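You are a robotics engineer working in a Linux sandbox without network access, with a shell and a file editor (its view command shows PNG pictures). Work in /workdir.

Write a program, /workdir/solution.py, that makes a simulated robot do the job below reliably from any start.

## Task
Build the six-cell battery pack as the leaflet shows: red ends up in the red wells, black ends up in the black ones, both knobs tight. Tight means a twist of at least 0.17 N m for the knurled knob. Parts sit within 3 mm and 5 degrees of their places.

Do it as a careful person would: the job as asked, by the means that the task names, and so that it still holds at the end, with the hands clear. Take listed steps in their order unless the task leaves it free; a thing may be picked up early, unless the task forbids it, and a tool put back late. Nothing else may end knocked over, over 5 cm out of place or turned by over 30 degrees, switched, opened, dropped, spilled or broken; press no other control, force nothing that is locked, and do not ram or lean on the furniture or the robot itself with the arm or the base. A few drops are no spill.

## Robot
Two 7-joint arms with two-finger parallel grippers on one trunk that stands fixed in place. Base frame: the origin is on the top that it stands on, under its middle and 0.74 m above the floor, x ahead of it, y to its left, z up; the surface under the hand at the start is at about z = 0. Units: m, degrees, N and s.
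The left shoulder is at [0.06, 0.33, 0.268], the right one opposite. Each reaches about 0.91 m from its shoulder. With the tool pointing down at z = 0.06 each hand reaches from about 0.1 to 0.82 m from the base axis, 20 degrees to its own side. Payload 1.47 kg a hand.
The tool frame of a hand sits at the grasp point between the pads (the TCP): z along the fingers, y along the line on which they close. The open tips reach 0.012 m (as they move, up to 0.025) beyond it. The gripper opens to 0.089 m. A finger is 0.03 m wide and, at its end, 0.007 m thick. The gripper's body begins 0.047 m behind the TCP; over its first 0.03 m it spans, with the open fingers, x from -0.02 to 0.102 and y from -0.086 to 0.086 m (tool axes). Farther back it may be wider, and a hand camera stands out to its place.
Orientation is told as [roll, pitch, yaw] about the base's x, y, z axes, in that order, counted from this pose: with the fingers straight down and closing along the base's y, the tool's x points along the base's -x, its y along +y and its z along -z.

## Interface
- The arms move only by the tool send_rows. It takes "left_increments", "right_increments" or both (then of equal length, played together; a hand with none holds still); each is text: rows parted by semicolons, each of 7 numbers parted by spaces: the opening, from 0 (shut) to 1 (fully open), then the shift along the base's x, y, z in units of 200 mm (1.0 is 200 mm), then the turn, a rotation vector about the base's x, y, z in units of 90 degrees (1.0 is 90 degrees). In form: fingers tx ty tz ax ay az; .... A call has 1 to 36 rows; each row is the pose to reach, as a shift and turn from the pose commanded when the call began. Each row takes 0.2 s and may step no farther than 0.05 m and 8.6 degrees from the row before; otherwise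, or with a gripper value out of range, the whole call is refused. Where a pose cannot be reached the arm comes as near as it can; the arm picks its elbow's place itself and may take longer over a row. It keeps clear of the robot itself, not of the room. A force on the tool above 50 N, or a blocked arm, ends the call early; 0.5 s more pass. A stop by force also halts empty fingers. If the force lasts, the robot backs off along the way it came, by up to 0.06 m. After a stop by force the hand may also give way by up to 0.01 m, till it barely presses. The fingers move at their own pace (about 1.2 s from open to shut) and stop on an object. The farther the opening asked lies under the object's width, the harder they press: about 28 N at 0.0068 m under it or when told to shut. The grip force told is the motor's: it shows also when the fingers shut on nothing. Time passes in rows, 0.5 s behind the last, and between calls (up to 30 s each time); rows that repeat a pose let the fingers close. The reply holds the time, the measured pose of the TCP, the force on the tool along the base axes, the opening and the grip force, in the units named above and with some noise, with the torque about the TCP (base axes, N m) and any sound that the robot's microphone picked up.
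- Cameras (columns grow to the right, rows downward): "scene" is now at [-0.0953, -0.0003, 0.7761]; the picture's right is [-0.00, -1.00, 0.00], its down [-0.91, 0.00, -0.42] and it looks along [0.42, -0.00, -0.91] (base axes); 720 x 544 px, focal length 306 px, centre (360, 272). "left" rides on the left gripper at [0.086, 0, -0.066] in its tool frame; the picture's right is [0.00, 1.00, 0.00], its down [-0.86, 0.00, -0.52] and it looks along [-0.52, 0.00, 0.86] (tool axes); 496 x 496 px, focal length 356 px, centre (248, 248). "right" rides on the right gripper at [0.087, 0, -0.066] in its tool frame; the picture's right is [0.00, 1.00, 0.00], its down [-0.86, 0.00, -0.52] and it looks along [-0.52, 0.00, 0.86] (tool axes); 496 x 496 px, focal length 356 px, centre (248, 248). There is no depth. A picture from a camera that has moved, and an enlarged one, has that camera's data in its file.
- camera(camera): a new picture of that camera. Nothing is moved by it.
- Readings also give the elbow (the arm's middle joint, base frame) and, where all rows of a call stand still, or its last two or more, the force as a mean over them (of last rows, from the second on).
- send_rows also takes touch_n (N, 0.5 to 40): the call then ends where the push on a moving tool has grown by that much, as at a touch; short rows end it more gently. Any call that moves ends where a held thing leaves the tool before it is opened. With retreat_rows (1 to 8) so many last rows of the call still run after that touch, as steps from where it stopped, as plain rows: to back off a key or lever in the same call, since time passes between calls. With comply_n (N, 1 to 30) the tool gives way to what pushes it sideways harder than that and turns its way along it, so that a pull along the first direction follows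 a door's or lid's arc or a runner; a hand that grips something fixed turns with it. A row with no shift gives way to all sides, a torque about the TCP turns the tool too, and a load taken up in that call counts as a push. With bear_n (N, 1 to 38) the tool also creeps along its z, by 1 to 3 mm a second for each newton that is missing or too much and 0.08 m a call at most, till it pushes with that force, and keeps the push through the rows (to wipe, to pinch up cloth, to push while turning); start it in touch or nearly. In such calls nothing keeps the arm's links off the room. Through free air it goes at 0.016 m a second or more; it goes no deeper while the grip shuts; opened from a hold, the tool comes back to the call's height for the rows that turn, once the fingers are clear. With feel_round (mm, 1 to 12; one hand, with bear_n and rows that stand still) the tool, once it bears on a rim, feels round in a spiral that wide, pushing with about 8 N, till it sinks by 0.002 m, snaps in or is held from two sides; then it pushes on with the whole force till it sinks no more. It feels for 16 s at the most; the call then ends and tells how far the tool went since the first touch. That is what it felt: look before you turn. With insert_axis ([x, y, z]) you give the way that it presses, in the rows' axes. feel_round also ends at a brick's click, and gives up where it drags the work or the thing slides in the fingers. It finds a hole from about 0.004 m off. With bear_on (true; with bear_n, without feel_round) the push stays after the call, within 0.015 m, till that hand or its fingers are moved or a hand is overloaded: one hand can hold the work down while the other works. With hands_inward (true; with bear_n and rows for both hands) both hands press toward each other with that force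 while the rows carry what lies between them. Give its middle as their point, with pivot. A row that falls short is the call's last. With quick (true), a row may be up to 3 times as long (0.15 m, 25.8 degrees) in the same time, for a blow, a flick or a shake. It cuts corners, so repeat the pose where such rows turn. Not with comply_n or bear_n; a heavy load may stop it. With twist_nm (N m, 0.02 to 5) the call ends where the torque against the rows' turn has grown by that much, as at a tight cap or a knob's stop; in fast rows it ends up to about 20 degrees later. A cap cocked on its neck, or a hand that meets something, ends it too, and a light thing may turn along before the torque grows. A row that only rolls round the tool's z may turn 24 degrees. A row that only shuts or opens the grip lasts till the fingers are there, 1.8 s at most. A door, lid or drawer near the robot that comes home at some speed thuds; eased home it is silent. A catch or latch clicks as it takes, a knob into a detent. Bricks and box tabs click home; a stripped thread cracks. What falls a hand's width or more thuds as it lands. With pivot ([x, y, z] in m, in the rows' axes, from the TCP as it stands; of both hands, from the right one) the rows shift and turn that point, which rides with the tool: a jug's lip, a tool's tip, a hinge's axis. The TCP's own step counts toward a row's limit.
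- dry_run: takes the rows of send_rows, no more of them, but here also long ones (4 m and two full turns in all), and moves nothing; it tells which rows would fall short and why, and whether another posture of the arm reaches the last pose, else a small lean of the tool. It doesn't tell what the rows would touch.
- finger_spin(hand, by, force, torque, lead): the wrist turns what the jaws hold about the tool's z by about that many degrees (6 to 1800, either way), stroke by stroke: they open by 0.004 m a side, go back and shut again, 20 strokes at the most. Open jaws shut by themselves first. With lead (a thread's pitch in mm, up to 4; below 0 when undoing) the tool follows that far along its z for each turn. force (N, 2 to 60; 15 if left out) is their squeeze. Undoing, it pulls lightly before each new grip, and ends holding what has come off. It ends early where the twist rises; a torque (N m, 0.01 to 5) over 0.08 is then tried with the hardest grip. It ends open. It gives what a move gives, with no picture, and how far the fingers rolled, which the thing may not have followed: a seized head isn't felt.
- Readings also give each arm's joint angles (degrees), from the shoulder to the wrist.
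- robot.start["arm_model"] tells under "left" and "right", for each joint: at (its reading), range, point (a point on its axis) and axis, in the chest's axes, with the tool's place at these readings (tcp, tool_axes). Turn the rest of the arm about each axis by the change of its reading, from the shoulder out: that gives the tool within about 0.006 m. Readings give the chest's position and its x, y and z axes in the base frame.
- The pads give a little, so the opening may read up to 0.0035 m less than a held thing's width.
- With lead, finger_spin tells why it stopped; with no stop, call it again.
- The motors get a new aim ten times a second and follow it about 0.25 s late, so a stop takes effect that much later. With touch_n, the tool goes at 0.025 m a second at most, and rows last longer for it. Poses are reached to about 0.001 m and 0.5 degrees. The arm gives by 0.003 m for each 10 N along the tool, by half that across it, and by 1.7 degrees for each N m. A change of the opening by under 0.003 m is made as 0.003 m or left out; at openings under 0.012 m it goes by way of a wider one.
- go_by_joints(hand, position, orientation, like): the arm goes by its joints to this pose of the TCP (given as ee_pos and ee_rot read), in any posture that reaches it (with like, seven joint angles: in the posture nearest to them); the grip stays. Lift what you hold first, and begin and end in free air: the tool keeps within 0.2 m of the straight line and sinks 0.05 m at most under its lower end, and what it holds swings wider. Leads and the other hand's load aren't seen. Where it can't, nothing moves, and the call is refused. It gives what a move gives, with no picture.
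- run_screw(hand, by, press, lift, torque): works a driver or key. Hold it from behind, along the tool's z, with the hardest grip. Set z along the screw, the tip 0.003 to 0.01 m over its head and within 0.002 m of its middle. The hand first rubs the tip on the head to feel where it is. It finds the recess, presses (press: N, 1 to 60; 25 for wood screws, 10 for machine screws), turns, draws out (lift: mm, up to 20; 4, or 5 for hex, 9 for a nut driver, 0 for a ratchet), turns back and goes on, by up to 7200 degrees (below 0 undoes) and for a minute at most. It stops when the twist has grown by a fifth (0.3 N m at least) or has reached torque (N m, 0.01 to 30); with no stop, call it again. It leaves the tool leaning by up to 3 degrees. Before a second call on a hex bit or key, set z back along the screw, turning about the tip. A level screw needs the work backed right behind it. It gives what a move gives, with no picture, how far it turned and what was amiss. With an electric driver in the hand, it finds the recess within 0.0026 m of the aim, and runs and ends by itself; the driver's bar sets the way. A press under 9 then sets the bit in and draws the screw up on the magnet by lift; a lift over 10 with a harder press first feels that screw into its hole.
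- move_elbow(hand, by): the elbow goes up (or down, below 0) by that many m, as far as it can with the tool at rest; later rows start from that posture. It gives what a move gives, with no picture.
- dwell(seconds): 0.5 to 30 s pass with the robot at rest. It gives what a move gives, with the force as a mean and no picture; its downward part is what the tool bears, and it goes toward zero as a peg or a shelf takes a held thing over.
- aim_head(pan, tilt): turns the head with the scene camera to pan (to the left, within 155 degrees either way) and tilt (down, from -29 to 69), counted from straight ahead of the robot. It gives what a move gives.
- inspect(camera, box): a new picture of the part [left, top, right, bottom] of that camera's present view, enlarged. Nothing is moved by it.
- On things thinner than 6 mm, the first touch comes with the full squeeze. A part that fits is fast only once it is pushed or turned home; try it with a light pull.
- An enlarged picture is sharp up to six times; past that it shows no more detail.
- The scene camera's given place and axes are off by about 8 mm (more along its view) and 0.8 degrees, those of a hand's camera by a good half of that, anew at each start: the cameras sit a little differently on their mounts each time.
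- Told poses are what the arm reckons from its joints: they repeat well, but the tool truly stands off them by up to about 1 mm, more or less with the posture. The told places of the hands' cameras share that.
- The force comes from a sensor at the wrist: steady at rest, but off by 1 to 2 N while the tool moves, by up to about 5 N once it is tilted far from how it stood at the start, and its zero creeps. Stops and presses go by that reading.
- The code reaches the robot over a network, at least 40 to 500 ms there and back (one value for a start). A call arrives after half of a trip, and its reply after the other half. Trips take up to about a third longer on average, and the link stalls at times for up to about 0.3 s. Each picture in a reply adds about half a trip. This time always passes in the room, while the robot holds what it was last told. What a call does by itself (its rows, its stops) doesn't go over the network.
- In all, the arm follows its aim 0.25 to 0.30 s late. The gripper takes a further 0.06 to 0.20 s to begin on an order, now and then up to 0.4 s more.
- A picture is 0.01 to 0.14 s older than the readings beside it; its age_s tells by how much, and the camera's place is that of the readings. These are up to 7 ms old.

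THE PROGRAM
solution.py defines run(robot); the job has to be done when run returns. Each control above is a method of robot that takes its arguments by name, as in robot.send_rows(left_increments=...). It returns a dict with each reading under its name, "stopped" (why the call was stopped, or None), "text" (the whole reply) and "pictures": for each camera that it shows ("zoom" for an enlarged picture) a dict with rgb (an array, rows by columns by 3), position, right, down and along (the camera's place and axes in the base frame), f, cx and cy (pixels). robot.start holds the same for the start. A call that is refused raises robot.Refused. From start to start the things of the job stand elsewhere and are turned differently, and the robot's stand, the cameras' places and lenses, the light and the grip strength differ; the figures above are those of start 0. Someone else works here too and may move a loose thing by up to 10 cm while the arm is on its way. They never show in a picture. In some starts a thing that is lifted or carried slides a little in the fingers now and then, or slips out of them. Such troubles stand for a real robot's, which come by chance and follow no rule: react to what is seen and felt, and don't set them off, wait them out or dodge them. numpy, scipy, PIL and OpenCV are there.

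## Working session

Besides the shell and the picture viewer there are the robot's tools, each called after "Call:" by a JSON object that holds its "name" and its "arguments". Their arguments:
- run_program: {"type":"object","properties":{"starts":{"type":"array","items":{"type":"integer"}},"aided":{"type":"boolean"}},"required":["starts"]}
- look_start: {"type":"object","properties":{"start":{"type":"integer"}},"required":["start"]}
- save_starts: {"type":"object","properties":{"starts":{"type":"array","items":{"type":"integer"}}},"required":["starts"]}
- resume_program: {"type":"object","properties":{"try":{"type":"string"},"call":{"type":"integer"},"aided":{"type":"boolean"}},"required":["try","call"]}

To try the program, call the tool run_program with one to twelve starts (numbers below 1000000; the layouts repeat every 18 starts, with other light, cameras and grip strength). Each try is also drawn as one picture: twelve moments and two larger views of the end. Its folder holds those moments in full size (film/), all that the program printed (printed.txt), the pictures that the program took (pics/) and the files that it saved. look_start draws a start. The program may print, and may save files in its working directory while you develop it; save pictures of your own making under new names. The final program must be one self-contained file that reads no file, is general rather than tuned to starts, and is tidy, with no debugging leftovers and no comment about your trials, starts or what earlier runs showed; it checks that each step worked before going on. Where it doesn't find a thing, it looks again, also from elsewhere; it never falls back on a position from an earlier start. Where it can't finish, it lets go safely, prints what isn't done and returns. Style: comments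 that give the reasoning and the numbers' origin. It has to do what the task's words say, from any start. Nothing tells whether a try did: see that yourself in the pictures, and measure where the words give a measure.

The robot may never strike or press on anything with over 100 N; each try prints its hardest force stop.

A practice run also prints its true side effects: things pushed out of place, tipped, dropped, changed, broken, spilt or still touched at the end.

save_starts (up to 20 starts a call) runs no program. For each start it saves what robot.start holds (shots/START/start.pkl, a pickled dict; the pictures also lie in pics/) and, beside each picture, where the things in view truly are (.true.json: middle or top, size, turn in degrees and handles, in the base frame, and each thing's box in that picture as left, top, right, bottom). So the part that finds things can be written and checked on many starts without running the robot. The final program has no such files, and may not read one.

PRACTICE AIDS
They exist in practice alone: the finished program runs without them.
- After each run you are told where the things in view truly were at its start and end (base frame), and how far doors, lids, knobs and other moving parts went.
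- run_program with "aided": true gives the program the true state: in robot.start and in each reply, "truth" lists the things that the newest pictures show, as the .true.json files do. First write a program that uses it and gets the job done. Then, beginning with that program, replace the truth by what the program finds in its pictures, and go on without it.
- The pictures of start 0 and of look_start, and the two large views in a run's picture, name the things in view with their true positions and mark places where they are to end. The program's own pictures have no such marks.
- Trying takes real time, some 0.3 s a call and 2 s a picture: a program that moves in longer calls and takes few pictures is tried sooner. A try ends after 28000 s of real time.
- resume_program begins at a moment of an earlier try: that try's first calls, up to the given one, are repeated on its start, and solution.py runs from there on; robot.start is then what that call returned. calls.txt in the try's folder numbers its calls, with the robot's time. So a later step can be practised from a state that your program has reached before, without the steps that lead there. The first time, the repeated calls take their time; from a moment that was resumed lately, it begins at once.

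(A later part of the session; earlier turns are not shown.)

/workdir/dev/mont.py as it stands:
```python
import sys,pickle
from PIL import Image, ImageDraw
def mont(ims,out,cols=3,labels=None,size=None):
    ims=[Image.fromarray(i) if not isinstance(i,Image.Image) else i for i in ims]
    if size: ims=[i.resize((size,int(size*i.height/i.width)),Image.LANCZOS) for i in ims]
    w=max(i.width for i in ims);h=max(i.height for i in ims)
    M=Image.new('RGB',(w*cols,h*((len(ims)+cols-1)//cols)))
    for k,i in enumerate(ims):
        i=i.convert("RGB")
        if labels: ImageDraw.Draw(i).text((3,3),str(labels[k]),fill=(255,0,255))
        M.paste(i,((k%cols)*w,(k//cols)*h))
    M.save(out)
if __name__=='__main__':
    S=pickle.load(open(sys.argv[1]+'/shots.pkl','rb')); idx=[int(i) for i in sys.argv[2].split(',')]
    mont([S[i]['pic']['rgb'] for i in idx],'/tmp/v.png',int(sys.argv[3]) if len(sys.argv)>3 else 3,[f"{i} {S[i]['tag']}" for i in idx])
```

```bash
cd /workdir && cat dev/pre.py dev/exp_torque.py build.py dev/util.py | head -230
```

```text
import pickle as _pickle, sys as _sys, time as _time, os as _os
_print=print
class _Dev:
    def __init__(s): s.n=0; s.f=None; s.truth=None; s.t=0; s.job=None; s.t0=_time.time()
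    def open(s):
        if s.f is None: s.f=open('log.txt','w',buffering=1); _os.makedirs('v',exist_ok=True); np.set_printoptions(precision=1,suppress=True,linewidth=200)
    def log(s,*a):
        s.open(); _print('%6.1f'%s.t,*a,file=s.f)
    def call(s,hand,control,arguments,reply):
        s.n+=1
        if reply.get('truth'): s.truth=reply['truth']
        if hand.side+'_ee_pos' in reply:
            s.t=reply['time']; h=hand.side
            opts={k:v for k,v in arguments.items() if 'increments' not in k}
            rows=arguments.get(h+'_increments','').count(';')+1
            s.log('    .%d %s %s x%d'%(s.n,h[0],control,rows),opts or '',s.P(hand.pose),'op %.1f g %.0f F'%(hand.opening*1e3,hand.read('grasp_force')),hand.force,'M',np.array(hand.read('moment'))*100,'q',np.round(hand.read('joint angles')).astype(int),'e%.2f'%hand.read('elbow')[2],(reply['stopped'] or '').replace('the force on the tool changed by as much as was asked','TOUCH').split('; the commanded')[0],*[f'{k}: {v}' for k,v in reply.items() if not k.startswith(('left_','right_','left joints','right joints','chest','head','time','text','stopped','pictures','truth'))])
        elif control=='dry_run' and 'every row' not in reply['text']: s.log('    .%d dry'%s.n,reply['text'][:300])
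    def trouble(s,t):
        s.log('TROUBLE',t); s.nt=getattr(s,'nt',0)+1
        if s.nt>9: raise SystemExit
    def end(s,job): pass
    def guess(s,*a): pass
    def hole(s,r): s.log('hole %.2f'%r)
    def P(s,T):
        return '(%.1f %.1f %.1f|y%.1f t%.1f)'%(*T[:3,3]*1e3,heading(T[:3,0]),angle(T[:3,2],Z))
    def D(s,A,B):
        return 'd%s r%s'%(np.round((A[:3,3]-B[:3,3])*1e3,1),np.round(np.degrees(rotvec(A[:3,:3]@B[:3,:3].T)),1))
    def held(s,load,still,score,slid,better): s.log('held',s.D(still,load.pose),'%.2f'%score,'| loose',s.D(slid,load.pose),'%.2f'%better)
    def G(s,g,p):
        T=p.pose@g.tool; Q=g.target@g.tool
        ln=lambda T:'%+d/%+d'%(np.degrees(np.arcsin(T[2,0])),np.degrees(np.arcsin(T[2,1])))
        return '%s %s c%.1f w%d gap%d at%s lean%s yaw%d -> (%d %d t%d) lean%s yaw%d'%(p.kind.name,g.hand.side[0],g.cost,g.width/MM,(g.opening-g.width)/2/MM+.5,np.round(inv(g.tool)[:3,3]*1e3),ln(T),heading(T[:3,0]),*g.target[:2,3]/MM,angle(g.target[:3,2],Z),ln(Q),heading(Q[:3,0]))
    def view(s,cam,view):
        s.open(); view.n=s.n
        import copy
        j=s.job; w=getattr(j,'world',None)
        d=dict(cam=cam,png=cv2.imencode('.png',view.rgb.astype(np.uint8))[1],told=view.told,pose=view.pose,tool=view.tool,f=view.f,centre=view.centre,truth=s.truth,t=s.t,white=view.white,
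               load=None if cam=='scene' else [h.load and (h.load.kind.name,h.load.pose) for h in j.hands if h.side==cam][0],
               opening=None if cam=='scene' else j.readings[cam+'_opening'],
               world=w and dict(board=w.board,carrier=w.carrier,loose=[(p.kind.name,p.pose) for p in w.loose],built=[(p.kind.name,p.pose) for p in w.built]))
        _pickle.dump(d,open('v/%d.pkl'%s.n,'wb')); s.log('    .%d view %s'%(s.n,cam))
DEV=_Dev()

print=lambda *a,**k: DEV.log('PRINT',*a) if not str(a[0]).startswith('Trying') else None
_run=run
def run(robot):
    try: _run(robot)
    except SystemExit: DEV.log('ABORT')
    except Exception:
        import traceback; DEV.log('CRASH',traceback.format_exc())
    DEV.log('END cpu %.0f real %.0f'%(_time.process_time(),_time.time()-DEV.t0))
def _end(job):
    for seat in job.steps[-1][:1]:
        knob=seat.part; grip=takeable(grips(knob,1,True),knob,job.hands,job.world)[0]; h=grip.hand; h.asked=grip.opening
        job.travel(h,shifted(knob.pose@grip.tool,grip.way_out)); h.shift(-grip.way_out); 
        m0=h.read('moment')[2]; h.fingers(0); T=h.pose
        for a in list(range(1,14,1))+[20,30]:
            h.play([T@pose(turn(Z,-a))]*3); DEV.log('UNDO',a,'%.3f'%(h.read('moment')[2]-m0))
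        for a in [20,10,5,3,0,-3,-6,-9,-12,-16,-20,-25,-30,-35,-40]:
            h.go(T@pose(turn(Z,-a))); DEV.log('REDO',a,'%.3f'%(h.read('moment')[2]-m0))
        h.fingers(grip.opening); h.shift(grip.way_out)
DEV.end=_end
import glob,sys,re
mode=sys.argv[1] if len(sys.argv)>1 else 'dev'
files=sorted(glob.glob('/workdir/src/*.py'))
src='\n\n\n'.join(open(f).read().strip('\n') for f in files)+'\n'
if mode=='final':
    src=''.join(l for l in src.splitlines(True) if not l.rstrip().endswith('# DEV'))
else:
    src+='\n\n'+open('/workdir/dev/pre.py').read()
    for extra in sys.argv[2:]: src+='\n\n'+open(extra).read()
compile(src,'solution.py','exec')
open('/workdir/solution.py','w').write(src); print(mode,len(src.splitlines()),'lines')
import glob,pickle,sys,time,json,os
sys.path.insert(0,'/workdir/dev')
from mont import mont
from scipy.optimize import least_squares
for _f in sorted(glob.glob('/workdir/src/*.py')):
    exec(compile(open(_f).read(),_f,'exec'))
np.set_printoptions(precision=3,suppress=True,linewidth=160)
def toolpose(r,h): return pose(Rotation.from_euler('xyz',r[h+'_ee_rot'],degrees=True).as_matrix()@DOWN,r[h+'_ee_pos'])
def draw(view,items,up=1,crop=None,found=True,reach=4):
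    im=cv2.resize(view.rgb.astype(np.uint8),None,fx=up,fy=up,interpolation=cv2.INTER_CUBIC)
    for shape,T in items:
        p,n,q,w=edges(shape,T,view,reach,4)
        uv=view.project(apply(T,p))
        for a,b,ww in zip(uv,q,w):
            good=ww>0 and np.linalg.norm(a-b)<1.5
            x,y=((a+0.5)*up-0.5).round().astype(int)
            im[max(y,0):y+1+(up>1),max(x,0):x+1+(up>1)]=(0,255,0) if good else (255,0,255)
    return im
def dimfit(make,x0,scale,views,rounds,verbose=True):
    """make(x)->list of (shape,T,view index list, mount). Free fit of any numbers."""
    x=np.array(x0,float); scale=np.array(scale,float)
    for reach in rounds:
        sets=[]
        for j,(shape,T,vi,mount) in enumerate(make(x)):
            for i in vi:
                v=views[i]; v.pose=v.told@mount
                p,n,q,w=edges(shape,T,v,reach,5)
                _,_,own=outline(shape,T,v,5)
                # express each point as a mix of two piece points
                idx=[]
                for pt,k in zip(p,own):
                    P=shape[k].points; uv=v.project(apply(T,P)) 
                    idx.append(k)
                A=np.zeros((len(p),2),int);Bf=np.zeros(len(p)); off=np.cumsum([0]+[len(s.points) for s in shape])
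                for k in set(own):
                    P=shape[k].points; a=cv2.convexHull(v.project(apply(T,P)).astype(np.float32),returnPoints=False)[:,0]; b=np.roll(a,-1)
                    m=own==k; d=P[b]-P[a]; t=np.clip(((p[m][:,None]-P[a])*d).sum(2)/((d*d).sum(1)+1e-18),0,1)
                    e=np.linalg.norm(P[a]+t[...,None]*d-p[m][:,None],axis=2).argmin(1)
                    A[m]=np.c_[a[e],b[e]]+off[k]; Bf[m]=t[np.arange(len(e)),e]
                g=w>0; sets.append((j,i,A[g],Bf[g],n[g],q[g],w[g],own[g],len(p)))
        xs=x.copy()
        def res(z,split=False):
            x=xs+z*scale; M=make(x); out=[]
            PP=[np.vstack([s.points for s in m[0]]) for m in M]
            for j,i,A,Bf,n,q,w,own,_ in sets:
                v=views[i]; v.pose=v.told@M[j][3]
                P=PP[j][A[:,0]]*(1-Bf[:,None])+PP[j][A[:,1]]*Bf[:,None]
                out.append(((q-v.project(apply(M[j][1],P)))*n).sum(1)*np.sqrt(w))
            if split: return out
            return np.concatenate(out+[(x-x0)/scale*0.3])
        r=least_squares(res,np.zeros(len(x)),loss='cauchy',f_scale=max(0.4,reach/6),max_nfev=8,diff_step=None,x_scale=1.0,jac=lambda z:np.array([(res(z+e*1e-3)-r0)/1e-3 for r0 in [res(z)] for e in np.eye(len(z))]).T)
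        x=xs+r.x*scale
    out=res(r.x,True)
    if verbose: print("med res",np.round(np.percentile([np.median(np.abs(o)) for o in out if len(o)],[10,50,90,100]),2),"found",np.round(np.percentile([len(o)/max(1,s[-1]) for o,s in zip(out,sets)],[0,50]),2))
    return x
def step6(v): return nudged(np.eye(4),np.r_[np.array(v[:3])*MM,np.radians(v[3:6])])
class _Q:
    def __getattr__(s,k): return lambda *a,**k: None
    def P(s,T): return '(%.1f %.1f %.1f|y%.1f t%.1f)'%(*T[:3,3]*1e3,heading(T[:3,0]),angle(T[:3,2],Z))
DEV=_Q()
KIND={k.name:k for k in (CELL,GRID,BRIDGE,COVER,KNOB)}
TRUE={'round cell':CELL,'cell grid':GRID,'contact bridge':BRIDGE,'pack cover':COVER,'knurled knob':KNOB}
def loadview(run,n):
    d=pickle.load(open(glob.glob(f'/workdir/runs/{run}/v/{n}.pkl')[0],'rb')); v=View.__new__(View)
    v.rgb=cv2.imdecode(d['png'],1).astype(np.float32); v.size=np.array(v.rgb.shape[1::-1])
    for k in ('told','pose','tool','f','centre','cam','truth','opening'): setattr(v,k,d[k])
    v.load=d.get('load'); v.held=[]; v.blockers=[]; v.fingers=[] if v.cam=='scene' else [(p,v.tool,0.8*MM) for p in finger_shape(v.opening)]
    v.n=n; v.world=None; v.white=d.get('white')
    if d['world']:
        w=World(d['world']['board'],[np.array([.06,.33,.268]),np.array([.06,-.33,.268])]); w.carrier=d['world']['carrier']
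        w.loose=[Part(KIND[k],T) for k,T in d['world']['loose']]; w.built=[Part(KIND[k],T) for k,T in d['world']['built']]; v.world=w
    return v
def viewlist(run): return sorted(int(os.path.basename(f)[:-4]) for f in glob.glob(f'/workdir/runs/{run}/v/*.pkl'))
```

```bash
cd /workdir && grep -E "UNDO|REDO|stud|turned|pull|finger_spin" runs/014_start8/log.txt runs/014_start10/log.txt | cut -c1-260
```

```text
runs/014_start8/log.txt: 796.1 stud (0, 0, 0) d[0.1 0.4 5.5] r[ 0.   0.  -0.2] [-0.4  0.5  3. ]
runs/014_start8/log.txt: 804.2 turned 231.0 [0.3 0.5 0.5] None
runs/014_start8/log.txt: 805.6 pull 5.0
runs/014_start8/log.txt: 856.6     .415 l finger_spin x1 {'hand': 'left', 'by': 720, 'force': 20, 'torque': 0.25, 'lead': 0.8} (320.6 68.0 143.2|y-159.0 t180.0) op 36.0 g 0 F [ 0.1 -0.2  0.6] M [ 6.  1. -1.] q [  24  -13   21  145    6   48 -119] e0.56  finger
runs/014_start8/log.txt: 908.3     .417 l finger_spin x1 {'hand': 'left', 'by': 720, 'force': 20, 'torque': 0.25, 'lead': 0.8} (320.0 68.3 142.0|y-158.8 t179.1) op 36.0 g 0 F [-0.2 -0.1  0.5] M [ 3. -3. -1.] q [  34  -13   11  146    3   46 -116] e0.57  finger
runs/014_start8/log.txt: 965.7     .419 l finger_spin x1 {'hand': 'left', 'by': 720, 'force': 20, 'torque': 0.25, 'lead': 0.8} (320.4 68.0 141.0|y-20.4 t179.3) op 36.4 g 0 F [-0.4 -0.4  0.5] M [ 7. -4. -1.] q [ 21 -13  24 145   6  48  20] e0.56 the twist at th
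runs/014_start8/log.txt:1000.6 stud (0, 0, 0) d[-0.1  0.3  4.5] r[ 0.3 -0.1 -0.1] [-0.6  0.8  2.6]
runs/014_start8/log.txt:1010.0 turned 280.0 [ 2.1 -0.9  0.4] None
runs/014_start8/log.txt:1011.4 pull 4.0
runs/014_start8/log.txt:1073.2     .446 l finger_spin x1 {'hand': 'left', 'by': 720, 'force': 20, 'torque': 0.25, 'lead': 0.8} (320.5 -28.5 141.1|y-37.7 t178.4) op 36.0 g 0 F [-0.2 -0.4  0.4] M [ 7. -4.  0.] q [ 23   3  32 129  -2  50  18] e0.56  fingers rolle
runs/014_start8/log.txt:1126.8     .449 l finger_spin x1 {'hand': 'left', 'by': 720, 'force': 20, 'torque': 0.25, 'lead': 0.8} (320.6 -27.7 139.1|y-37.8 t178.7) op 36.0 g 0 F [-0.4 -0.2  0.3] M [ 5. -5.  0.] q [ 26   1  28 132   0  46  16] e0.56  fingers rolle
runs/014_start8/log.txt:1158.5     .451 l finger_spin x1 {'hand': 'left', 'by': 720, 'force': 20, 'torque': 0.25, 'lead': 0.8} (320.4 -28.3 138.4|y-102.5 t179.3) op 36.0 g 0 F [-0.5 -0.3  0.4] M [ 4. -7.  0.] q [ 25   2  30 130  -2  48 -46] e0.56 it turns too 
runs/014_start8/log.txt:1158.5 TROUBLE the knob could not be turned: it turns too hard, or the strokes slip, at about 0.22 N m
runs/014_start8/log.txt:1210.9     .469 l finger_spin x1 {'hand': 'left', 'by': 720, 'force': 20, 'torque': 0.25, 'lead': 0.8} (322.1 67.3 138.5|y-20.1 t179.9) op 37.2 g 0 F [-0.3 -0.4  0.4] M [ 9. -4.  0.] q [ 22 -12  23 145   7  47  20] e0.56 the twist at th
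runs/014_start8/log.txt:1243.1     .476 r finger_spin x1 {'hand': 'right', 'by': 720, 'force': 20, 'torque': 0.25, 'lead': 0.8} (320.5 -28.3 138.3|y35.5 t179.2) op 37.2 g 0 F [-0.9  1.  -0.2] M [-15. -11.   2.] q [130 -27 -77 137 -33  55  39] e0.53 the twist a
runs/014_start8/log.txt:1260.5 UNDO 1 -0.270
runs/014_start8/log.txt:1261.8 UNDO 2 -0.330
runs/014_start8/log.txt:1263.0 UNDO 3 -0.300
runs/014_start8/log.txt:1264.3 UNDO 4 -0.280
runs/014_start8/log.txt:1265.6 UNDO 5 -0.280
runs/014_start8/log.txt:1266.8 UNDO 6 -0.270
runs/014_start8/log.txt:1268.1 UNDO 7 -0.290
runs/014_start8/log.txt:1269.3 UNDO 8 -0.260
runs/014_start8/log.txt:1270.6 UNDO 9 -0.300
runs/014_start8/log.txt:1271.8 UNDO 10 -0.250
runs/014_start8/log.txt:1273.1 UNDO 11 -0.250
runs/014_start8/log.txt:1274.3 UNDO 12 -0.240
runs/014_start8/log.txt:1275.6 UNDO 13 -0.230
runs/014_start8/log.txt:1276.8 UNDO 20 -0.130
runs/014_start8/log.txt:1278.1 UNDO 30 0.060
runs/014_start8/log.txt:1279.4 REDO 20 0.230
runs/014_start8/log.txt:1280.6 REDO 10 0.120
runs/014_start8/log.txt:1281.7 REDO 5 0.070
runs/014_start8/log.txt:1282.8 REDO 3 0.010
runs/014_start8/log.txt:1283.9 REDO 0 -0.020
runs/014_start8/log.txt:1284.9 REDO -3 0.140
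runs/014_start8/log.txt:1286.0 REDO -6 0.330
runs/014_start8/log.txt:1287.0 REDO -9 0.370
runs/014_start8/log.txt:1288.1 REDO -12 0.280
runs/014_start8/log.txt:1289.1 REDO -16 0.280
runs/014_start8/log.txt:1291.0 REDO -20 0.170
runs/014_start8/log.txt:1292.1 REDO -25 0.160
runs/014_start8/log.txt:1293.3 REDO -30 0.060
runs/014_start8/log.txt:1295.2 REDO -35 -0.020
runs/014_start8/log.txt:1296.2 REDO -40 0.190
runs/014_start10/log.txt: 806.5 stud (0, 0, 0) d[0.8 0.4 5.7] r[ 0.1  0.1 -0.1] [-0.4  1.1  2.8]
runs/014_start10/log.txt: 816.0 turned 294 [-2.2 -0.4  0.5] None
runs/014_start10/log.txt: 817.4 pull 5.4
runs/014_start10/log.txt: 867.9     .454 l finger_spin x1 {'hand': 'left', 'by': 720, 'force': 20, 'torque': 0.25, 'lead': 0.8} (320.8 68.4 143.1|y140.5 t179.6) op 35.9 g 0 F [-0.1  0.1  0.1] M [-6.  0.  1.] q [ 108  -25  -61  144  -28   52 -152] e0.54  finger
runs/014_start10/log.txt: 919.3     .456 l finger_spin x1 {'hand': 'left', 'by': 720, 'force': 20, 'torque': 0.25, 'lead': 0.8} (320.5 68.7 142.0|y140.0 t179.3) op 35.9 g 0 F [0.1 0.2 0.1] M [-7.  0.  1.] q [  85  -15  -39  145  -14   48 -164] e0.56  fingers r
runs/014_start10/log.txt: 969.5     .459 l finger_spin x1 {'hand': 'left', 'by': 720, 'force': 20, 'torque': 0.25, 'lead': 0.8} (320.8 68.5 139.3|y-107.8 t179.2) op 35.9 g 0 F [-0.2  0.   0.1] M [-5.  1.  1.] q [ 70 -13 -25 145  -6  47 -58] e0.56 the twist at 
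runs/014_start10/log.txt:1088.7 stud (0, 0, 0) d[-0.2 -0.9  5. ] r[0.2 0.  0.1] [-0.3 -0.6  3.1]
runs/014_start10/log.txt:1096.4 turned 231.0 [2.1 0.1 0. ] None
runs/014_start10/log.txt:1097.7 pull 4.7
runs/014_start10/log.txt:1148.0     .523 r finger_spin x1 {'hand': 'right', 'by': 720, 'force': 20, 'torque': 0.25, 'lead': 0.8} (320.0 -28.9 140.2|y-109.6 t179.1) op 35.9 g 0 F [0.4 0.1 0.9] M [-3.  7.  0.] q [ 14  -8  36 140   6  46 155] e0.56  fingers rolle
runs/014_start10/log.txt:1198.9     .525 r finger_spin x1 {'hand': 'right', 'by': 720, 'force': 20, 'torque': 0.25, 'lead': 0.8} (320.6 -28.7 138.0|y-109.6 t179.4) op 35.9 g 0 F [0.6 0.1 0.6] M [-2.  9.  0.] q [ 13  -8  36 140   6  46 154] e0.56  fingers rolle
runs/014_start10/log.txt:1244.8     .527 r finger_spin x1 {'hand': 'right', 'by': 720, 'force': 20, 'torque': 0.25, 'lead': 0.8} (320.6 -28.4 136.7|y24.5 t179.6) op 35.9 g 0 F [ 0.1 -0.1  0.5] M [0. 3. 0.] q [ 24  -6  25 140   4  47  22] e0.57 the twist at the
runs/014_start10/log.txt:1282.3     .540 l finger_spin x1 {'hand': 'left', 'by': 720, 'force': 20, 'torque': 0.25, 'lead': 0.8} (320.7 67.5 138.9|y-111.0 t180.0) op 37.8 g 0 F [ 0.4  0.6 -0. ] M [-12.   7.   2.] q [ 78 -14 -32 145 -10  47 -58] e0.56 the twist 
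runs/014_start10/log.txt:1311.2     .548 r finger_spin x1 {'hand': 'right', 'by': 720, 'force': 20, 'torque': 0.25, 'lead': 0.8} (320.1 -28.6 138.0|y-17.5 t179.8) op 37.1 g 0 F [ 0.7 -0.2  0.3] M [3. 9. 0.] q [ 31  -6  18 140   2  47  65] e0.57 the twist at th
runs/014_start10/log.txt:1327.9 UNDO 1 -0.120
runs/014_start10/log.txt:1329.1 UNDO 2 -0.010
runs/014_start10/log.txt:1330.3 UNDO 3 0.000
runs/014_start10/log.txt:1331.4 UNDO 4 -0.020
runs/014_start10/log.txt:1332.6 UNDO 5 -0.070
runs/014_start10/log.txt:1333.8 UNDO 6 -0.070
runs/014_start10/log.txt:1334.9 UNDO 7 -0.050
runs/014_start10/log.txt:1336.1 UNDO 8 -0.060
runs/014_start10/log.txt:1337.2 UNDO 9 -0.040
runs/014_start10/log.txt:1338.4 UNDO 10 -0.050
runs/014_start10/log.txt:1339.6 UNDO 11 -0.010
runs/014_start10/log.txt:1340.7 UNDO 12 -0.020
runs/014_start10/log.txt:1341.9 UNDO 13 0.000
runs/014_start10/log.txt:1343.0 UNDO 20 -0.200
runs/014_start10/log.txt:1344.2 UNDO 30 -0.220
runs/014_start10/log.txt:1345.3 REDO 20 -0.070
runs/014_start10/log.txt:1346.5 REDO 10 0.260
runs/014_start10/log.txt:1347.5 REDO 5 0.180
runs/014_start10/log.txt:1348.4 REDO 3 0.180
runs/014_start10/log.txt:1349.4 REDO 0 0.150
runs/014_start10/log.txt:1350.4 REDO -3 0.110
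runs/014_start10/log.txt:1351.4 REDO -6 0.100
runs/014_start10/log.txt:1352.3 REDO -9 0.040
runs/014_start10/log.txt:1353.3 REDO -12 0.000
runs/014_start10/log.txt:1354.2 REDO -16 -0.010
runs/014_start10/log.txt:1355.2 REDO -20 0.230
runs/014_start10/log.txt:1356.2 REDO -25 0.210
runs/014_start10/log.txt:1357.1 REDO -30 0.160
runs/014_start10/log.txt:1358.1 REDO -35 0.170
runs/014_start10/log.txt:1359.0 REDO -40 0.080
```

```bash
cd /workdir && grep -vE "^ *[0-9.]+     \.|confirm|held|carrier d|miss |peck|hole" runs/014_start0/log.txt | cut -c1-210 | sed -n 1,100p
```

```text
  13.4 kit (277.8 10.6 28.7|y-90.5 t3.3) (276.8 11.0 31.2|y-90.3 t0.4) 0.9825581395348837
  37.3 mount left [-5.3  1.4  2. ] [ 0.  -0.3  0.4] (269.6 19.1 37.7|y-89.9 t0.1) 0.9196428571428571
  61.3 mount right [ 2.2 -2.4  9.5] [-0.1  0.   0.2] (270.0 20.6 38.2|y-90.1 t0.5) 0.9607843137254902
  61.3 head (277.9 11.0 29.3|y-90.5 t0.7) 0.8609154929577465
  61.3 survey co(250.7 -131.7 23.0|y-89.9 t0.0) gr(371.1 -0.7 18.3|y94.2 t0.0) ce(137.8 166.7 9.9|y-91.4 t89.8) ce(142.8 76.1 10.0|y-92.4 t90.7) ce(354.5 259.9 47.0|y2.1 t180.0) ce(354.6 199.6 47.2|y1.4 t180.0)
  75.9 examined cell (378.9 111.5 47.5|y1.3 t0.0) 0.76 was (378.6 111.5 46.9|y-2.3 t0.0)
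  75.9 DIRECT cell l c2.7 w21 gap6 at[ 0.  0. 40.] lean+0/+0 yaw29 -> (257 44 t0) lean+0/+0 yaw-121
 109.0 DONE the cell in well 1 (-25.2 -12.8 13.5|y-59.9 t0.4)
 117.0 examined cell (138.0 166.1 10.9|y-91.6 t90.1) 0.88 was (137.8 166.7 9.9|y-91.4 t89.8)
 117.0 STAGE cell l c12.8 w21 gap3 at[ 7. -0. 37.] lean+38/-14 yaw-13 -> (208 298 t0) lean-50/+0 yaw28
 154.5 set down at d[ 1.  -0.6 -0.1] r[-0.1  0.2  0.3]
 166.1 examined cell (210.2 297.9 47.7|y1.3 t0.0) 0.86 was (210.0 298.3 46.9|y-29.7 t0.2)
 171.1 DIRECT cell r c5.9 w21 gap6 at[ 0.  0. 40.] lean+0/+0 yaw105 -> (282 19 t0) lean+0/+0 yaw118
 212.9 DONE the cell in well 4 (0.0 12.6 13.0|y105.1 t0.4)
 219.8 TROUBLE send_rows was refused: row 15 steps farther than a row can; nothing moved
 219.8 survey co(250.6 -131.6 23.3|y-89.9 t0.0) gr(371.1 -0.7 18.1|y94.2 t0.0) ce(142.7 76.1 9.9|y-92.4 t90.4) ce(354.5 259.9 47.0|y2.7 t180.0) ce(354.6 199.6 47.3|y-0.3 t180.0) ce(284.5 164.4 47.4|y-1.1 t180.0
 219.8 TROUBLE send_rows was refused: row 15 steps farther than a row can; nothing moved
 219.8 survey co(250.6 -131.6 23.1|y-89.9 t0.0) gr(371.1 -0.7 18.1|y94.2 t0.0) ce(142.8 76.1 9.9|y-92.5 t90.5) ce(354.5 259.9 47.0|y2.2 t180.0) ce(354.6 199.6 47.2|y-0.9 t180.0) ce(284.5 164.3 47.4|y-1.3 t180.0
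 234.0 examined cell (354.5 259.4 47.1|y0.4 t180.0) 0.82 was (354.5 259.9 47.0|y2.2 t180.0)
 234.0 STAGE cell l c7.9 w21 gap6 at[-0.  0. 21.] lean-40/+0 yaw75 -> (349 -120 t101) lean+38/+0 yaw-104
 276.4 set down at d[-0.2 -0.2 -0.2] r[-0.2 -0.2  0.1]
 296.9 examined cell (353.5 -119.6 22.7|y167.4 t89.9) 0.88 was (349.8 -121.0 29.0|y168.8 t101.9)
 296.9 STAGE cell r c8.4 w21 gap6 at[ 0. -0. 30.] lean+49/+0 yaw77 -> (330 -200 t0) lean-39/+0 yaw81
 326.9 set down at d[0.6 0.1 0. ] r[-0.3 -0.   0.2]
 338.4 examined cell (331.0 -200.4 47.7|y-3.1 t0.0) 0.88 was (330.7 -200.7 47.1|y150.2 t0.3)
 338.4 DIRECT cell r c5.3 w21 gap6 at[ 0.  0. 49.] lean+0/+0 yaw135 -> (257 -5 t0) lean+0/+0 yaw123
 372.0 DONE the cell in well 5 (25.0 -12.5 12.6|y74.9 t0.2)
 388.6 review the cell in well 1 (-25.7 -12.9 13.6|y-59.9 t0.2) 0.84
 388.6 review the cell in well 4 (-0.2 12.6 13.9|y105.1 t0.6) 0.76
 388.6 review the cell in well 5 (24.5 -12.5 13.5|y74.7 t0.4) 0.87
 394.4 survey co(250.4 -131.5 23.6|y-89.9 t0.0) gr(371.1 -0.8 18.2|y94.2 t0.0) ce(142.7 76.1 9.9|y-92.4 t90.4) ce(354.6 199.5 47.2|y-0.3 t180.0) ce(284.5 164.3 47.4|y-1.4 t180.0) br(176.6 -79.7 15.0|y-50.1 t30.
 406.2 examined cell (284.5 164.3 47.1|y2.0 t180.0) 0.80 was (284.5 164.3 47.4|y-1.4 t180.0)
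 406.2 DIRECT cell l c6.6 w21 gap6 at[ 0.  0. 51.] lean+0/+0 yaw14 -> (282 44 t180) lean+0/+0 yaw-61
 444.1 examined cell (282.2 44.8 51.4|y-77.8 t180.0) 0.81 was (282.1 44.1 51.0|y-74.9 t180.0)
 444.1 DONE the cell in well 2 (-25.7 12.6 13.4|y12.1 t180.0)
 451.2 examined cell (354.5 199.3 47.4|y0.7 t180.0) 0.82 was (354.6 199.5 47.2|y-0.3 t180.0)
 451.2 DIRECT cell l c6.0 w21 gap6 at[ 0.  0. 51.] lean+0/+0 yaw29 -> (257 19 t180) lean+0/+0 yaw-90
 484.9 DONE the cell in well 3 (-0.1 -12.7 13.4|y-29.8 t179.3)
 491.6 examined cell (142.4 76.2 10.5|y-92.6 t90.0) 0.92 was (142.7 76.1 9.9|y-92.4 t90.4)
 499.0 STAGE cell r c14.2 w21 gap3 at[ 0. -0. 31.] lean+38/-14 yaw165 -> (310 -240 t180) lean-49/+0 yaw71
 534.2 set down at d[-0.5  1.   0.1] r[-0.1  0.3 -0.1]
 545.5 examined cell (310.2 -239.0 46.8|y-152.4 t180.0) 0.94 was (309.8 -239.8 47.1|y-150.1 t179.7)
 545.5 DIRECT cell r c6.8 w21 gap6 at[ 0.  0. 51.] lean+0/+0 yaw149 -> (282 -5 t180) lean+0/+0 yaw62
 576.9 DONE the cell in well 6 (24.8 12.5 12.6|y-150.1 t179.5)
 583.5 review the cell in well 2 (-25.4 12.5 13.3|y12.0 t179.4) 0.92
 583.5 review the cell in well 3 (-0.4 -12.0 14.3|y-29.8 t179.5) 0.55
 583.5 review the cell in well 6 (24.4 12.2 13.1|y-149.9 t179.4) 0.75
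 589.8 survey co(250.4 -131.5 23.5|y-89.9 t0.0) gr(371.2 -0.7 18.0|y94.2 t0.0) br(176.5 -79.7 15.0|y-50.3 t30.4) kn(396.6 282.3 19.0|y0.8 t0.0) kn(254.3 289.8 18.9|y0.2 t0.0) br(385.5 -253.3 17.4|y20.1 t0.0) br
 602.2 examined grid (370.6 -0.9 18.7|y94.2 t0.0) 0.99 was (371.2 -0.7 18.0|y94.2 t0.0)
 626.2 dragged [-14.1  14.1   0. ] [ 1.6 -1.7  3.3]
 644.9 examined grid (370.8 -0.8 18.4|y94.2 t0.0) 0.96 was (363.6 6.2 18.7|y94.2 t0.0)
 670.7 dragged [-14.1 -14.1   0. ] [2.5 1.9 4.8]
 689.3 examined grid (370.5 -0.8 18.9|y94.2 t0.0) 0.98 was (363.8 -7.9 18.4|y94.2 t0.0)
 697.8 STAGE grid l c18.4 w54 gap3 at[20.  0. 64.] lean+49/+0 yaw-85 -> (349 39 t11) lean+38/+0 yaw-90
 725.1 set down at d[ 0.5  0.6 -4.2] r[-0.   0.1  0.2]
 745.2 examined grid (350.2 40.5 18.8|y90.2 t0.0) 0.98 was (350.1 39.9 26.3|y90.2 t12.0)
 751.9 DIRECT grid l c4.2 w54 gap6 at[55.  0. 20.] lean+0/+0 yaw-89 -> (269 19 t0) lean+0/+0 yaw-89
 775.1 press [-0.1  2.   2.5] [-2. -4.  0.]
 777.4 press [-0.2  3.   0.6] [10. -3.  0.]
 788.5 DONE the grid (0.0 -0.0 44.6|y179.9 t0.3)
 794.4 review the grid (0.3 -0.1 44.5|y179.9 t0.1) 0.92
 800.4 survey co(250.4 -131.6 23.5|y-89.9 t0.0) br(176.5 -79.8 15.0|y-50.8 t30.6) kn(396.6 282.2 18.9|y0.6 t0.0) kn(254.3 289.8 18.9|y0.0 t0.0) br(385.5 -253.3 17.4|y20.0 t0.0) br(266.2 -298.2 15.7|y18.9 t28.4)
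 811.4 examined bridge (384.6 -252.6 18.2|y19.6 t0.0) 0.91 was (385.5 -253.3 17.4|y20.0 t0.0)
 816.8 DIRECT bridge l c6.5 w47 gap6 at[-8.  0. 24.] lean+0/+0 yaw-160 -> (269 44 t0) lean+0/+0 yaw-89
 824.2 TROUBLE the left arm fell short of a pose
 831.6 survey co(250.5 -131.6 23.5|y-89.9 t0.0) br(176.5 -79.8 15.0|y-50.7 t30.6) kn(393.1 279.9 24.6|y-118.3 t45.0) kn(254.3 289.8 18.9|y-0.1 t0.0) br(385.4 -253.4 17.5|y20.2 t0.0) br(266.2 -298.2 15.7|y18.9 t
 841.9 examined bridge (266.4 -297.3 15.3|y16.1 t29.3) 0.95 was (266.2 -298.2 15.7|y18.9 t28.4)
 841.9 STAGE bridge r c7.8 w22 gap6 at[ 6.  0. 26.] lean-39/-10 yaw-65 -> (349 -120 t0) lean-12/+0 yaw60
 873.6 set down at d[ 0.6  1.1 -0.5] r[0.2 0.2 0.1]
 884.0 examined bridge (349.9 -119.3 17.6|y-29.8 t2.9) 0.90 was (350.5 -119.7 18.0|y150.1 t0.3)
 884.0 DIRECT bridge r c4.3 w47 gap6 at[ 0.  0. 24.] lean-2/+0 yaw-29 -> (269 44 t0) lean+0/+0 yaw90
 911.7 DONE bridge 1 (-25.5 0.4 54.2|y179.7 t0.9)
 918.1 examined bridge (176.3 -79.2 15.8|y-52.3 t30.8) 0.93 was (176.5 -79.8 15.0|y-50.7 t30.6)
 918.1 STAGE bridge r c6.7 w22 gap6 at[-0.  0. 28.] lean+0/-9 yaw-142 -> (349 -80 t11) lean+17/+0 yaw89
 959.4 set down at d[ 0.6 -0.1 -1.1] r[-0.1 -0.2 -0.1]
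 969.5 examined bridge (349.4 -81.9 18.4|y-0.2 t0.0) 0.93 was (350.4 -80.9 21.5|y179.9 t12.1)
 969.5 DIRECT bridge r c4.4 w47 gap6 at[ 8.  0. 24.] lean+0/+0 yaw0 -> (269 19 t0) lean+0/+0 yaw90
 993.5 DONE bridge 2 (-0.7 0.2 54.4|y-179.9 t0.8)
1003.1 examined bridge (384.5 -252.7 17.8|y19.6 t0.0) 0.65 was (385.4 -253.4 17.5|y20.2 t0.0)
1008.7 DIRECT bridge l c16.6 w47 gap6 at[-8.  0. 24.] lean+0/+0 yaw-160 -> (269 -5 t0) lean+0/+0 yaw-89
1016.1 TROUBLE the left arm fell short of a pose
1023.6 survey co(250.4 -131.6 23.5|y-89.9 t0.0) kn(396.7 282.2 18.9|y0.6 t0.0) kn(254.2 289.8 19.0|y0.0 t0.0) br(385.5 -253.4 17.4|y20.2 t0.0)
1033.8 examined bridge (384.6 -252.5 18.5|y19.6 t0.0) 0.92 was (385.5 -253.4 17.4|y20.2 t0.0)
1039.2 DIRECT bridge l c26.6 w47 gap6 at[-8.  0. 24.] lean+0/+0 yaw-160 -> (269 -5 t0) lean+0/+0 yaw-89
1046.6 TROUBLE the left arm fell short of a pose
1054.0 survey co(250.4 -131.6 23.6|y-89.9 t0.0) kn(396.7 282.2 18.9|y0.3 t0.0) kn(254.2 289.8 18.9|y0.0 t0.0) br(385.5 -253.4 17.4|y20.1 t0.0)
1063.8 examined bridge (383.7 -253.2 17.9|y19.5 t8.1) 0.78 was (385.5 -253.4 17.4|y20.1 t0.0)
1068.6 DIRECT bridge l c37.0 w47 gap6 at[-8.  0. 24.] lean+8/+0 yaw-160 -> (269 -5 t0) lean+0/+0 yaw-89
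1076.1 TROUBLE the left arm fell short of a pose
1083.5 survey co(250.4 -131.6 23.6|y-89.9 t0.0) kn(396.6 282.2 18.9|y0.4 t0.0) kn(254.3 289.8 19.0|y-0.2 t0.0) br(385.5 -253.3 17.5|y20.1 t0.0)
1093.2 examined bridge (383.7 -253.2 17.9|y19.5 t8.2) 0.75 was (385.5 -253.3 17.5|y20.1 t0.0)
1097.8 DIRECT bridge l c47.0 w47 gap6 at[-8.  0. 24.] lean+8/+0 yaw-160 -> (269 -5 t0) lean+0/+0 yaw-89
1105.1 TROUBLE the left arm fell short of a pose
1112.5 survey co(250.4 -131.6 23.6|y-89.9 t0.0) kn(396.6 282.1 19.0|y0.6 t0.0) kn(254.3 289.8 18.9|y-0.1 t0.0) br(385.5 -253.4 17.4|y20.1 t0.0)
1122.8 examined bridge (384.6 -252.7 18.2|y19.6 t0.0) 0.89 was (385.5 -253.4 17.4|y20.1 t0.0)
1128.0 DIRECT bridge l c56.6 w47 gap6 at[-8.  0. 24.] lean+0/+0 yaw-160 -> (269 -5 t0) lean+0/+0 yaw-89
1135.5 TROUBLE the left arm fell short of a pose
1142.9 survey co(250.4 -131.6 23.6|y-89.9 t0.0) kn(396.7 282.2 18.9|y0.4 t0.0) kn(251.9 287.6 24.7|y-57.9 t47.1) br(385.5 -253.4 17.4|y20.1 t0.0)
1152.4 examined bridge (383.6 -252.9 17.6|y19.5 t8.0) 0.75 was (385.5 -253.4 17.4|y20.1 t0.0)
1157.0 DIRECT bridge l c66.9 w47 gap6 at[-8.  0. 24.] lean+8/+0 yaw-160 -> (269 -5 t0) lean+0/+0 yaw-89
```

```bash
cd /workdir && ls runs/014_start8; grep -E "finger_spin" runs/014_start8/log.txt | cut -c230-520
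```

```text
calls.txt
film
film.png
log.txt
pics
printed.txt
solution.py
v
 fingers rolled: 720.0 strokes: 5
 fingers rolled: 720.0 strokes: 5
t at the wrist rose to the torque asked for fingers rolled: 580.0 strokes: 6
s rolled: 720.0 strokes: 6
s rolled: 720.0 strokes: 6
ns too hard, or the strokes slip, at about 0.22 N m fingers rolled: 205.0 strokes: 4
t at the wrist rose to the torque asked for fingers rolled: 1.0 strokes: 2
twist at the wrist rose to the torque asked for fingers rolled: 39.0 strokes: 2
```

```bash
cd /workdir && awk '$1>=800 && $1<=825' runs/014_start0/log.txt | cut -c1-420; echo; awk '$1>=205 && $1<=220' runs/014_start0/log.txt | cut -c1-250
```

```text
 800.4     .390 l send_rows x26  (280.0 730.4 299.7|y45.2 t179.6) op 88.7 g 0 F [-0.1 -0.3 -0.5] M [ 7. -3.  0.] q [ 53 -73 -60 104 -64 114  32] e0.38 
 800.4     .391 view scene
 800.4 hole 1.00
 800.4     .392 view scene
 800.4 hole 1.01
 800.4     .393 view scene
 800.4 survey co(250.4 -131.6 23.5|y-89.9 t0.0) br(176.5 -79.8 15.0|y-50.8 t30.6) kn(396.6 282.2 18.9|y0.6 t0.0) kn(254.3 289.8 18.9|y0.0 t0.0) br(385.5 -253.3 17.4|y20.0 t0.0) br(266.2 -298.2 15.7|y18.9 t28.4)
 806.8     .394 r send_rows x19  (369.2 -226.1 159.8|y-59.9 t179.8) op 88.7 g 0 F [0.1 0.6 1. ] M [-10.   0.   0.] q [ 45 -25 -26 151 -14  53  90] e0.55 
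 806.8     .395 view right
 811.4     .396 r send_rows x19  (412.9 -207.2 159.9|y60.0 t179.7) op 88.7 g 0 F [0.1 0.8 1.1] M [-13.   0.   0.] q [ 70 -20 -49 142 -19  53 -26] e0.55 
 811.4     .397 view right
 811.4 examined bridge (384.6 -252.6 18.2|y19.6 t0.0) 0.91 was (385.5 -253.3 17.4|y20.0 t0.0)
 816.8     .398 r send_rows x20  (280.0 -729.9 300.2|y-44.8 t179.6) op 88.7 g 0 F [0.  0.9 0.9] M [-15.  -2.   0.] q [ 28 -29 -73 109 -28  81   6] e0.53 
 816.8 DIRECT bridge l c6.5 w47 gap6 at[-8.  0. 24.] lean+0/+0 yaw-160 -> (269 44 t0) lean+0/+0 yaw-89
 823.2     .400 l send_rows x28  (360.5 -80.7 147.7|y-124.4 t179.6) op 58.7 g 0 F [-0.3  0.  -0.4] M [ 2. -7.  0.] q [166 -62 -88 110 -64  82 -30] e0.41 
 824.2     .401 l send_rows x7  (363.7 -125.5 140.1|y-133.1 t179.7) op 58.7 g 0 F [-0.2 -0.4 -0.5] M [ 8. -4.  0.] q [176 -65 -92 101 -65  84 -38] e0.39  left hand out of reach, approached as far as the arm can: row 2 (row 2: joint 1 at its end (1 is at the shoulder); short by 0.015 m and 3.0 degrees)
 824.2 TROUBLE the left arm fell short of a pose

 209.4     .107 r send_rows x29 {'touch_n': 3} (282.2 19.3 91.2|y118.7 t179.6) op 21.3 g 28 F [0.1 0.5 0.3] M [-5. -2.  1.] q [-26  28  85 137 -39  47 -32] e0.53 stopped in row 28 (right hand): TOUCH
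 209.4 peck (0, 0, 0) short 0 left 0.1 d[  0.3   0.2 -24.3] r[0.1 0.  0. ]
 211.0     .108 r send_rows x3  (282.2 19.3 91.2|y118.7 t179.6) op 26.0 g 0 F [0.  0.5 0.2] M [-5.  1.  1.] q [-26  27  85 137 -39  47 -32] e0.53 
 212.9     .109 r send_rows x7  (281.6 19.5 121.5|y118.7 t179.6) op 26.0 g 0 F [-0.2  0.3  0. ] M [-3. -3.  1.] q [-33  28  94 136 -36  52 -34] e0.53 
 212.9     .110 view right
 212.9 confirm d[ 0.1 -0.  -0. ] r[0.4 0.2 0.1] 0.82
 212.9 DONE the cell in well 4 (0.0 12.6 13.0|y105.1 t0.4)
 219.8     .111 r send_rows x30  (280.4 -729.9 299.4|y-45.0 t179.9) op 26.0 g 0 F [ 0.3  0.7 -0.1] M [-9.  3.  1.] q [-137   56  112  106  -51   98   23] e0.45 
 219.8 TROUBLE send_rows was refused: row 15 steps farther than a row can; nothing moved
 219.8     .112 view scene
 219.8     .113 view scene
 219.8 hole 1.01
 219.8     .114 view scene
 219.8 survey co(250.6 -131.6 23.3|y-89.9 t0.0) gr(371.1 -0.7 18.1|y94.2 t0.0) ce(142.7 76.1 9.9|y-92.4 t90.4) ce(354.5 259.9 47.0|y2.7 t180.0) ce(354.6 199.6 47.3|y-0.3 t180.0) ce(284.5 164.4 47.4|y-1.1 t180.0) br(176.6 -79.6 15.0|y-50.1 t30.6) kn(2
 219.8 TROUBLE send_rows was refused: row 15 steps farther than a row can; nothing moved
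 219.8     .115 view scene
 219.8     .116 view scene
 219.8 hole 1.01
 219.8     .117 view scene
 219.8 survey co(250.6 -131.6 23.1|y-89.9 t0.0) gr(371.1 -0.7 18.1|y94.2 t0.0) ce(142.8 76.1 9.9|y-92.5 t90.5) ce(354.5 259.9 47.0|y2.2 t180.0) ce(354.6 199.6 47.2|y-0.9 t180.0) ce(284.5 164.3 47.4|y-1.3 t180.0) br(176.6 -79.6 15.0|y-50.0 t30.6) kn(2
```

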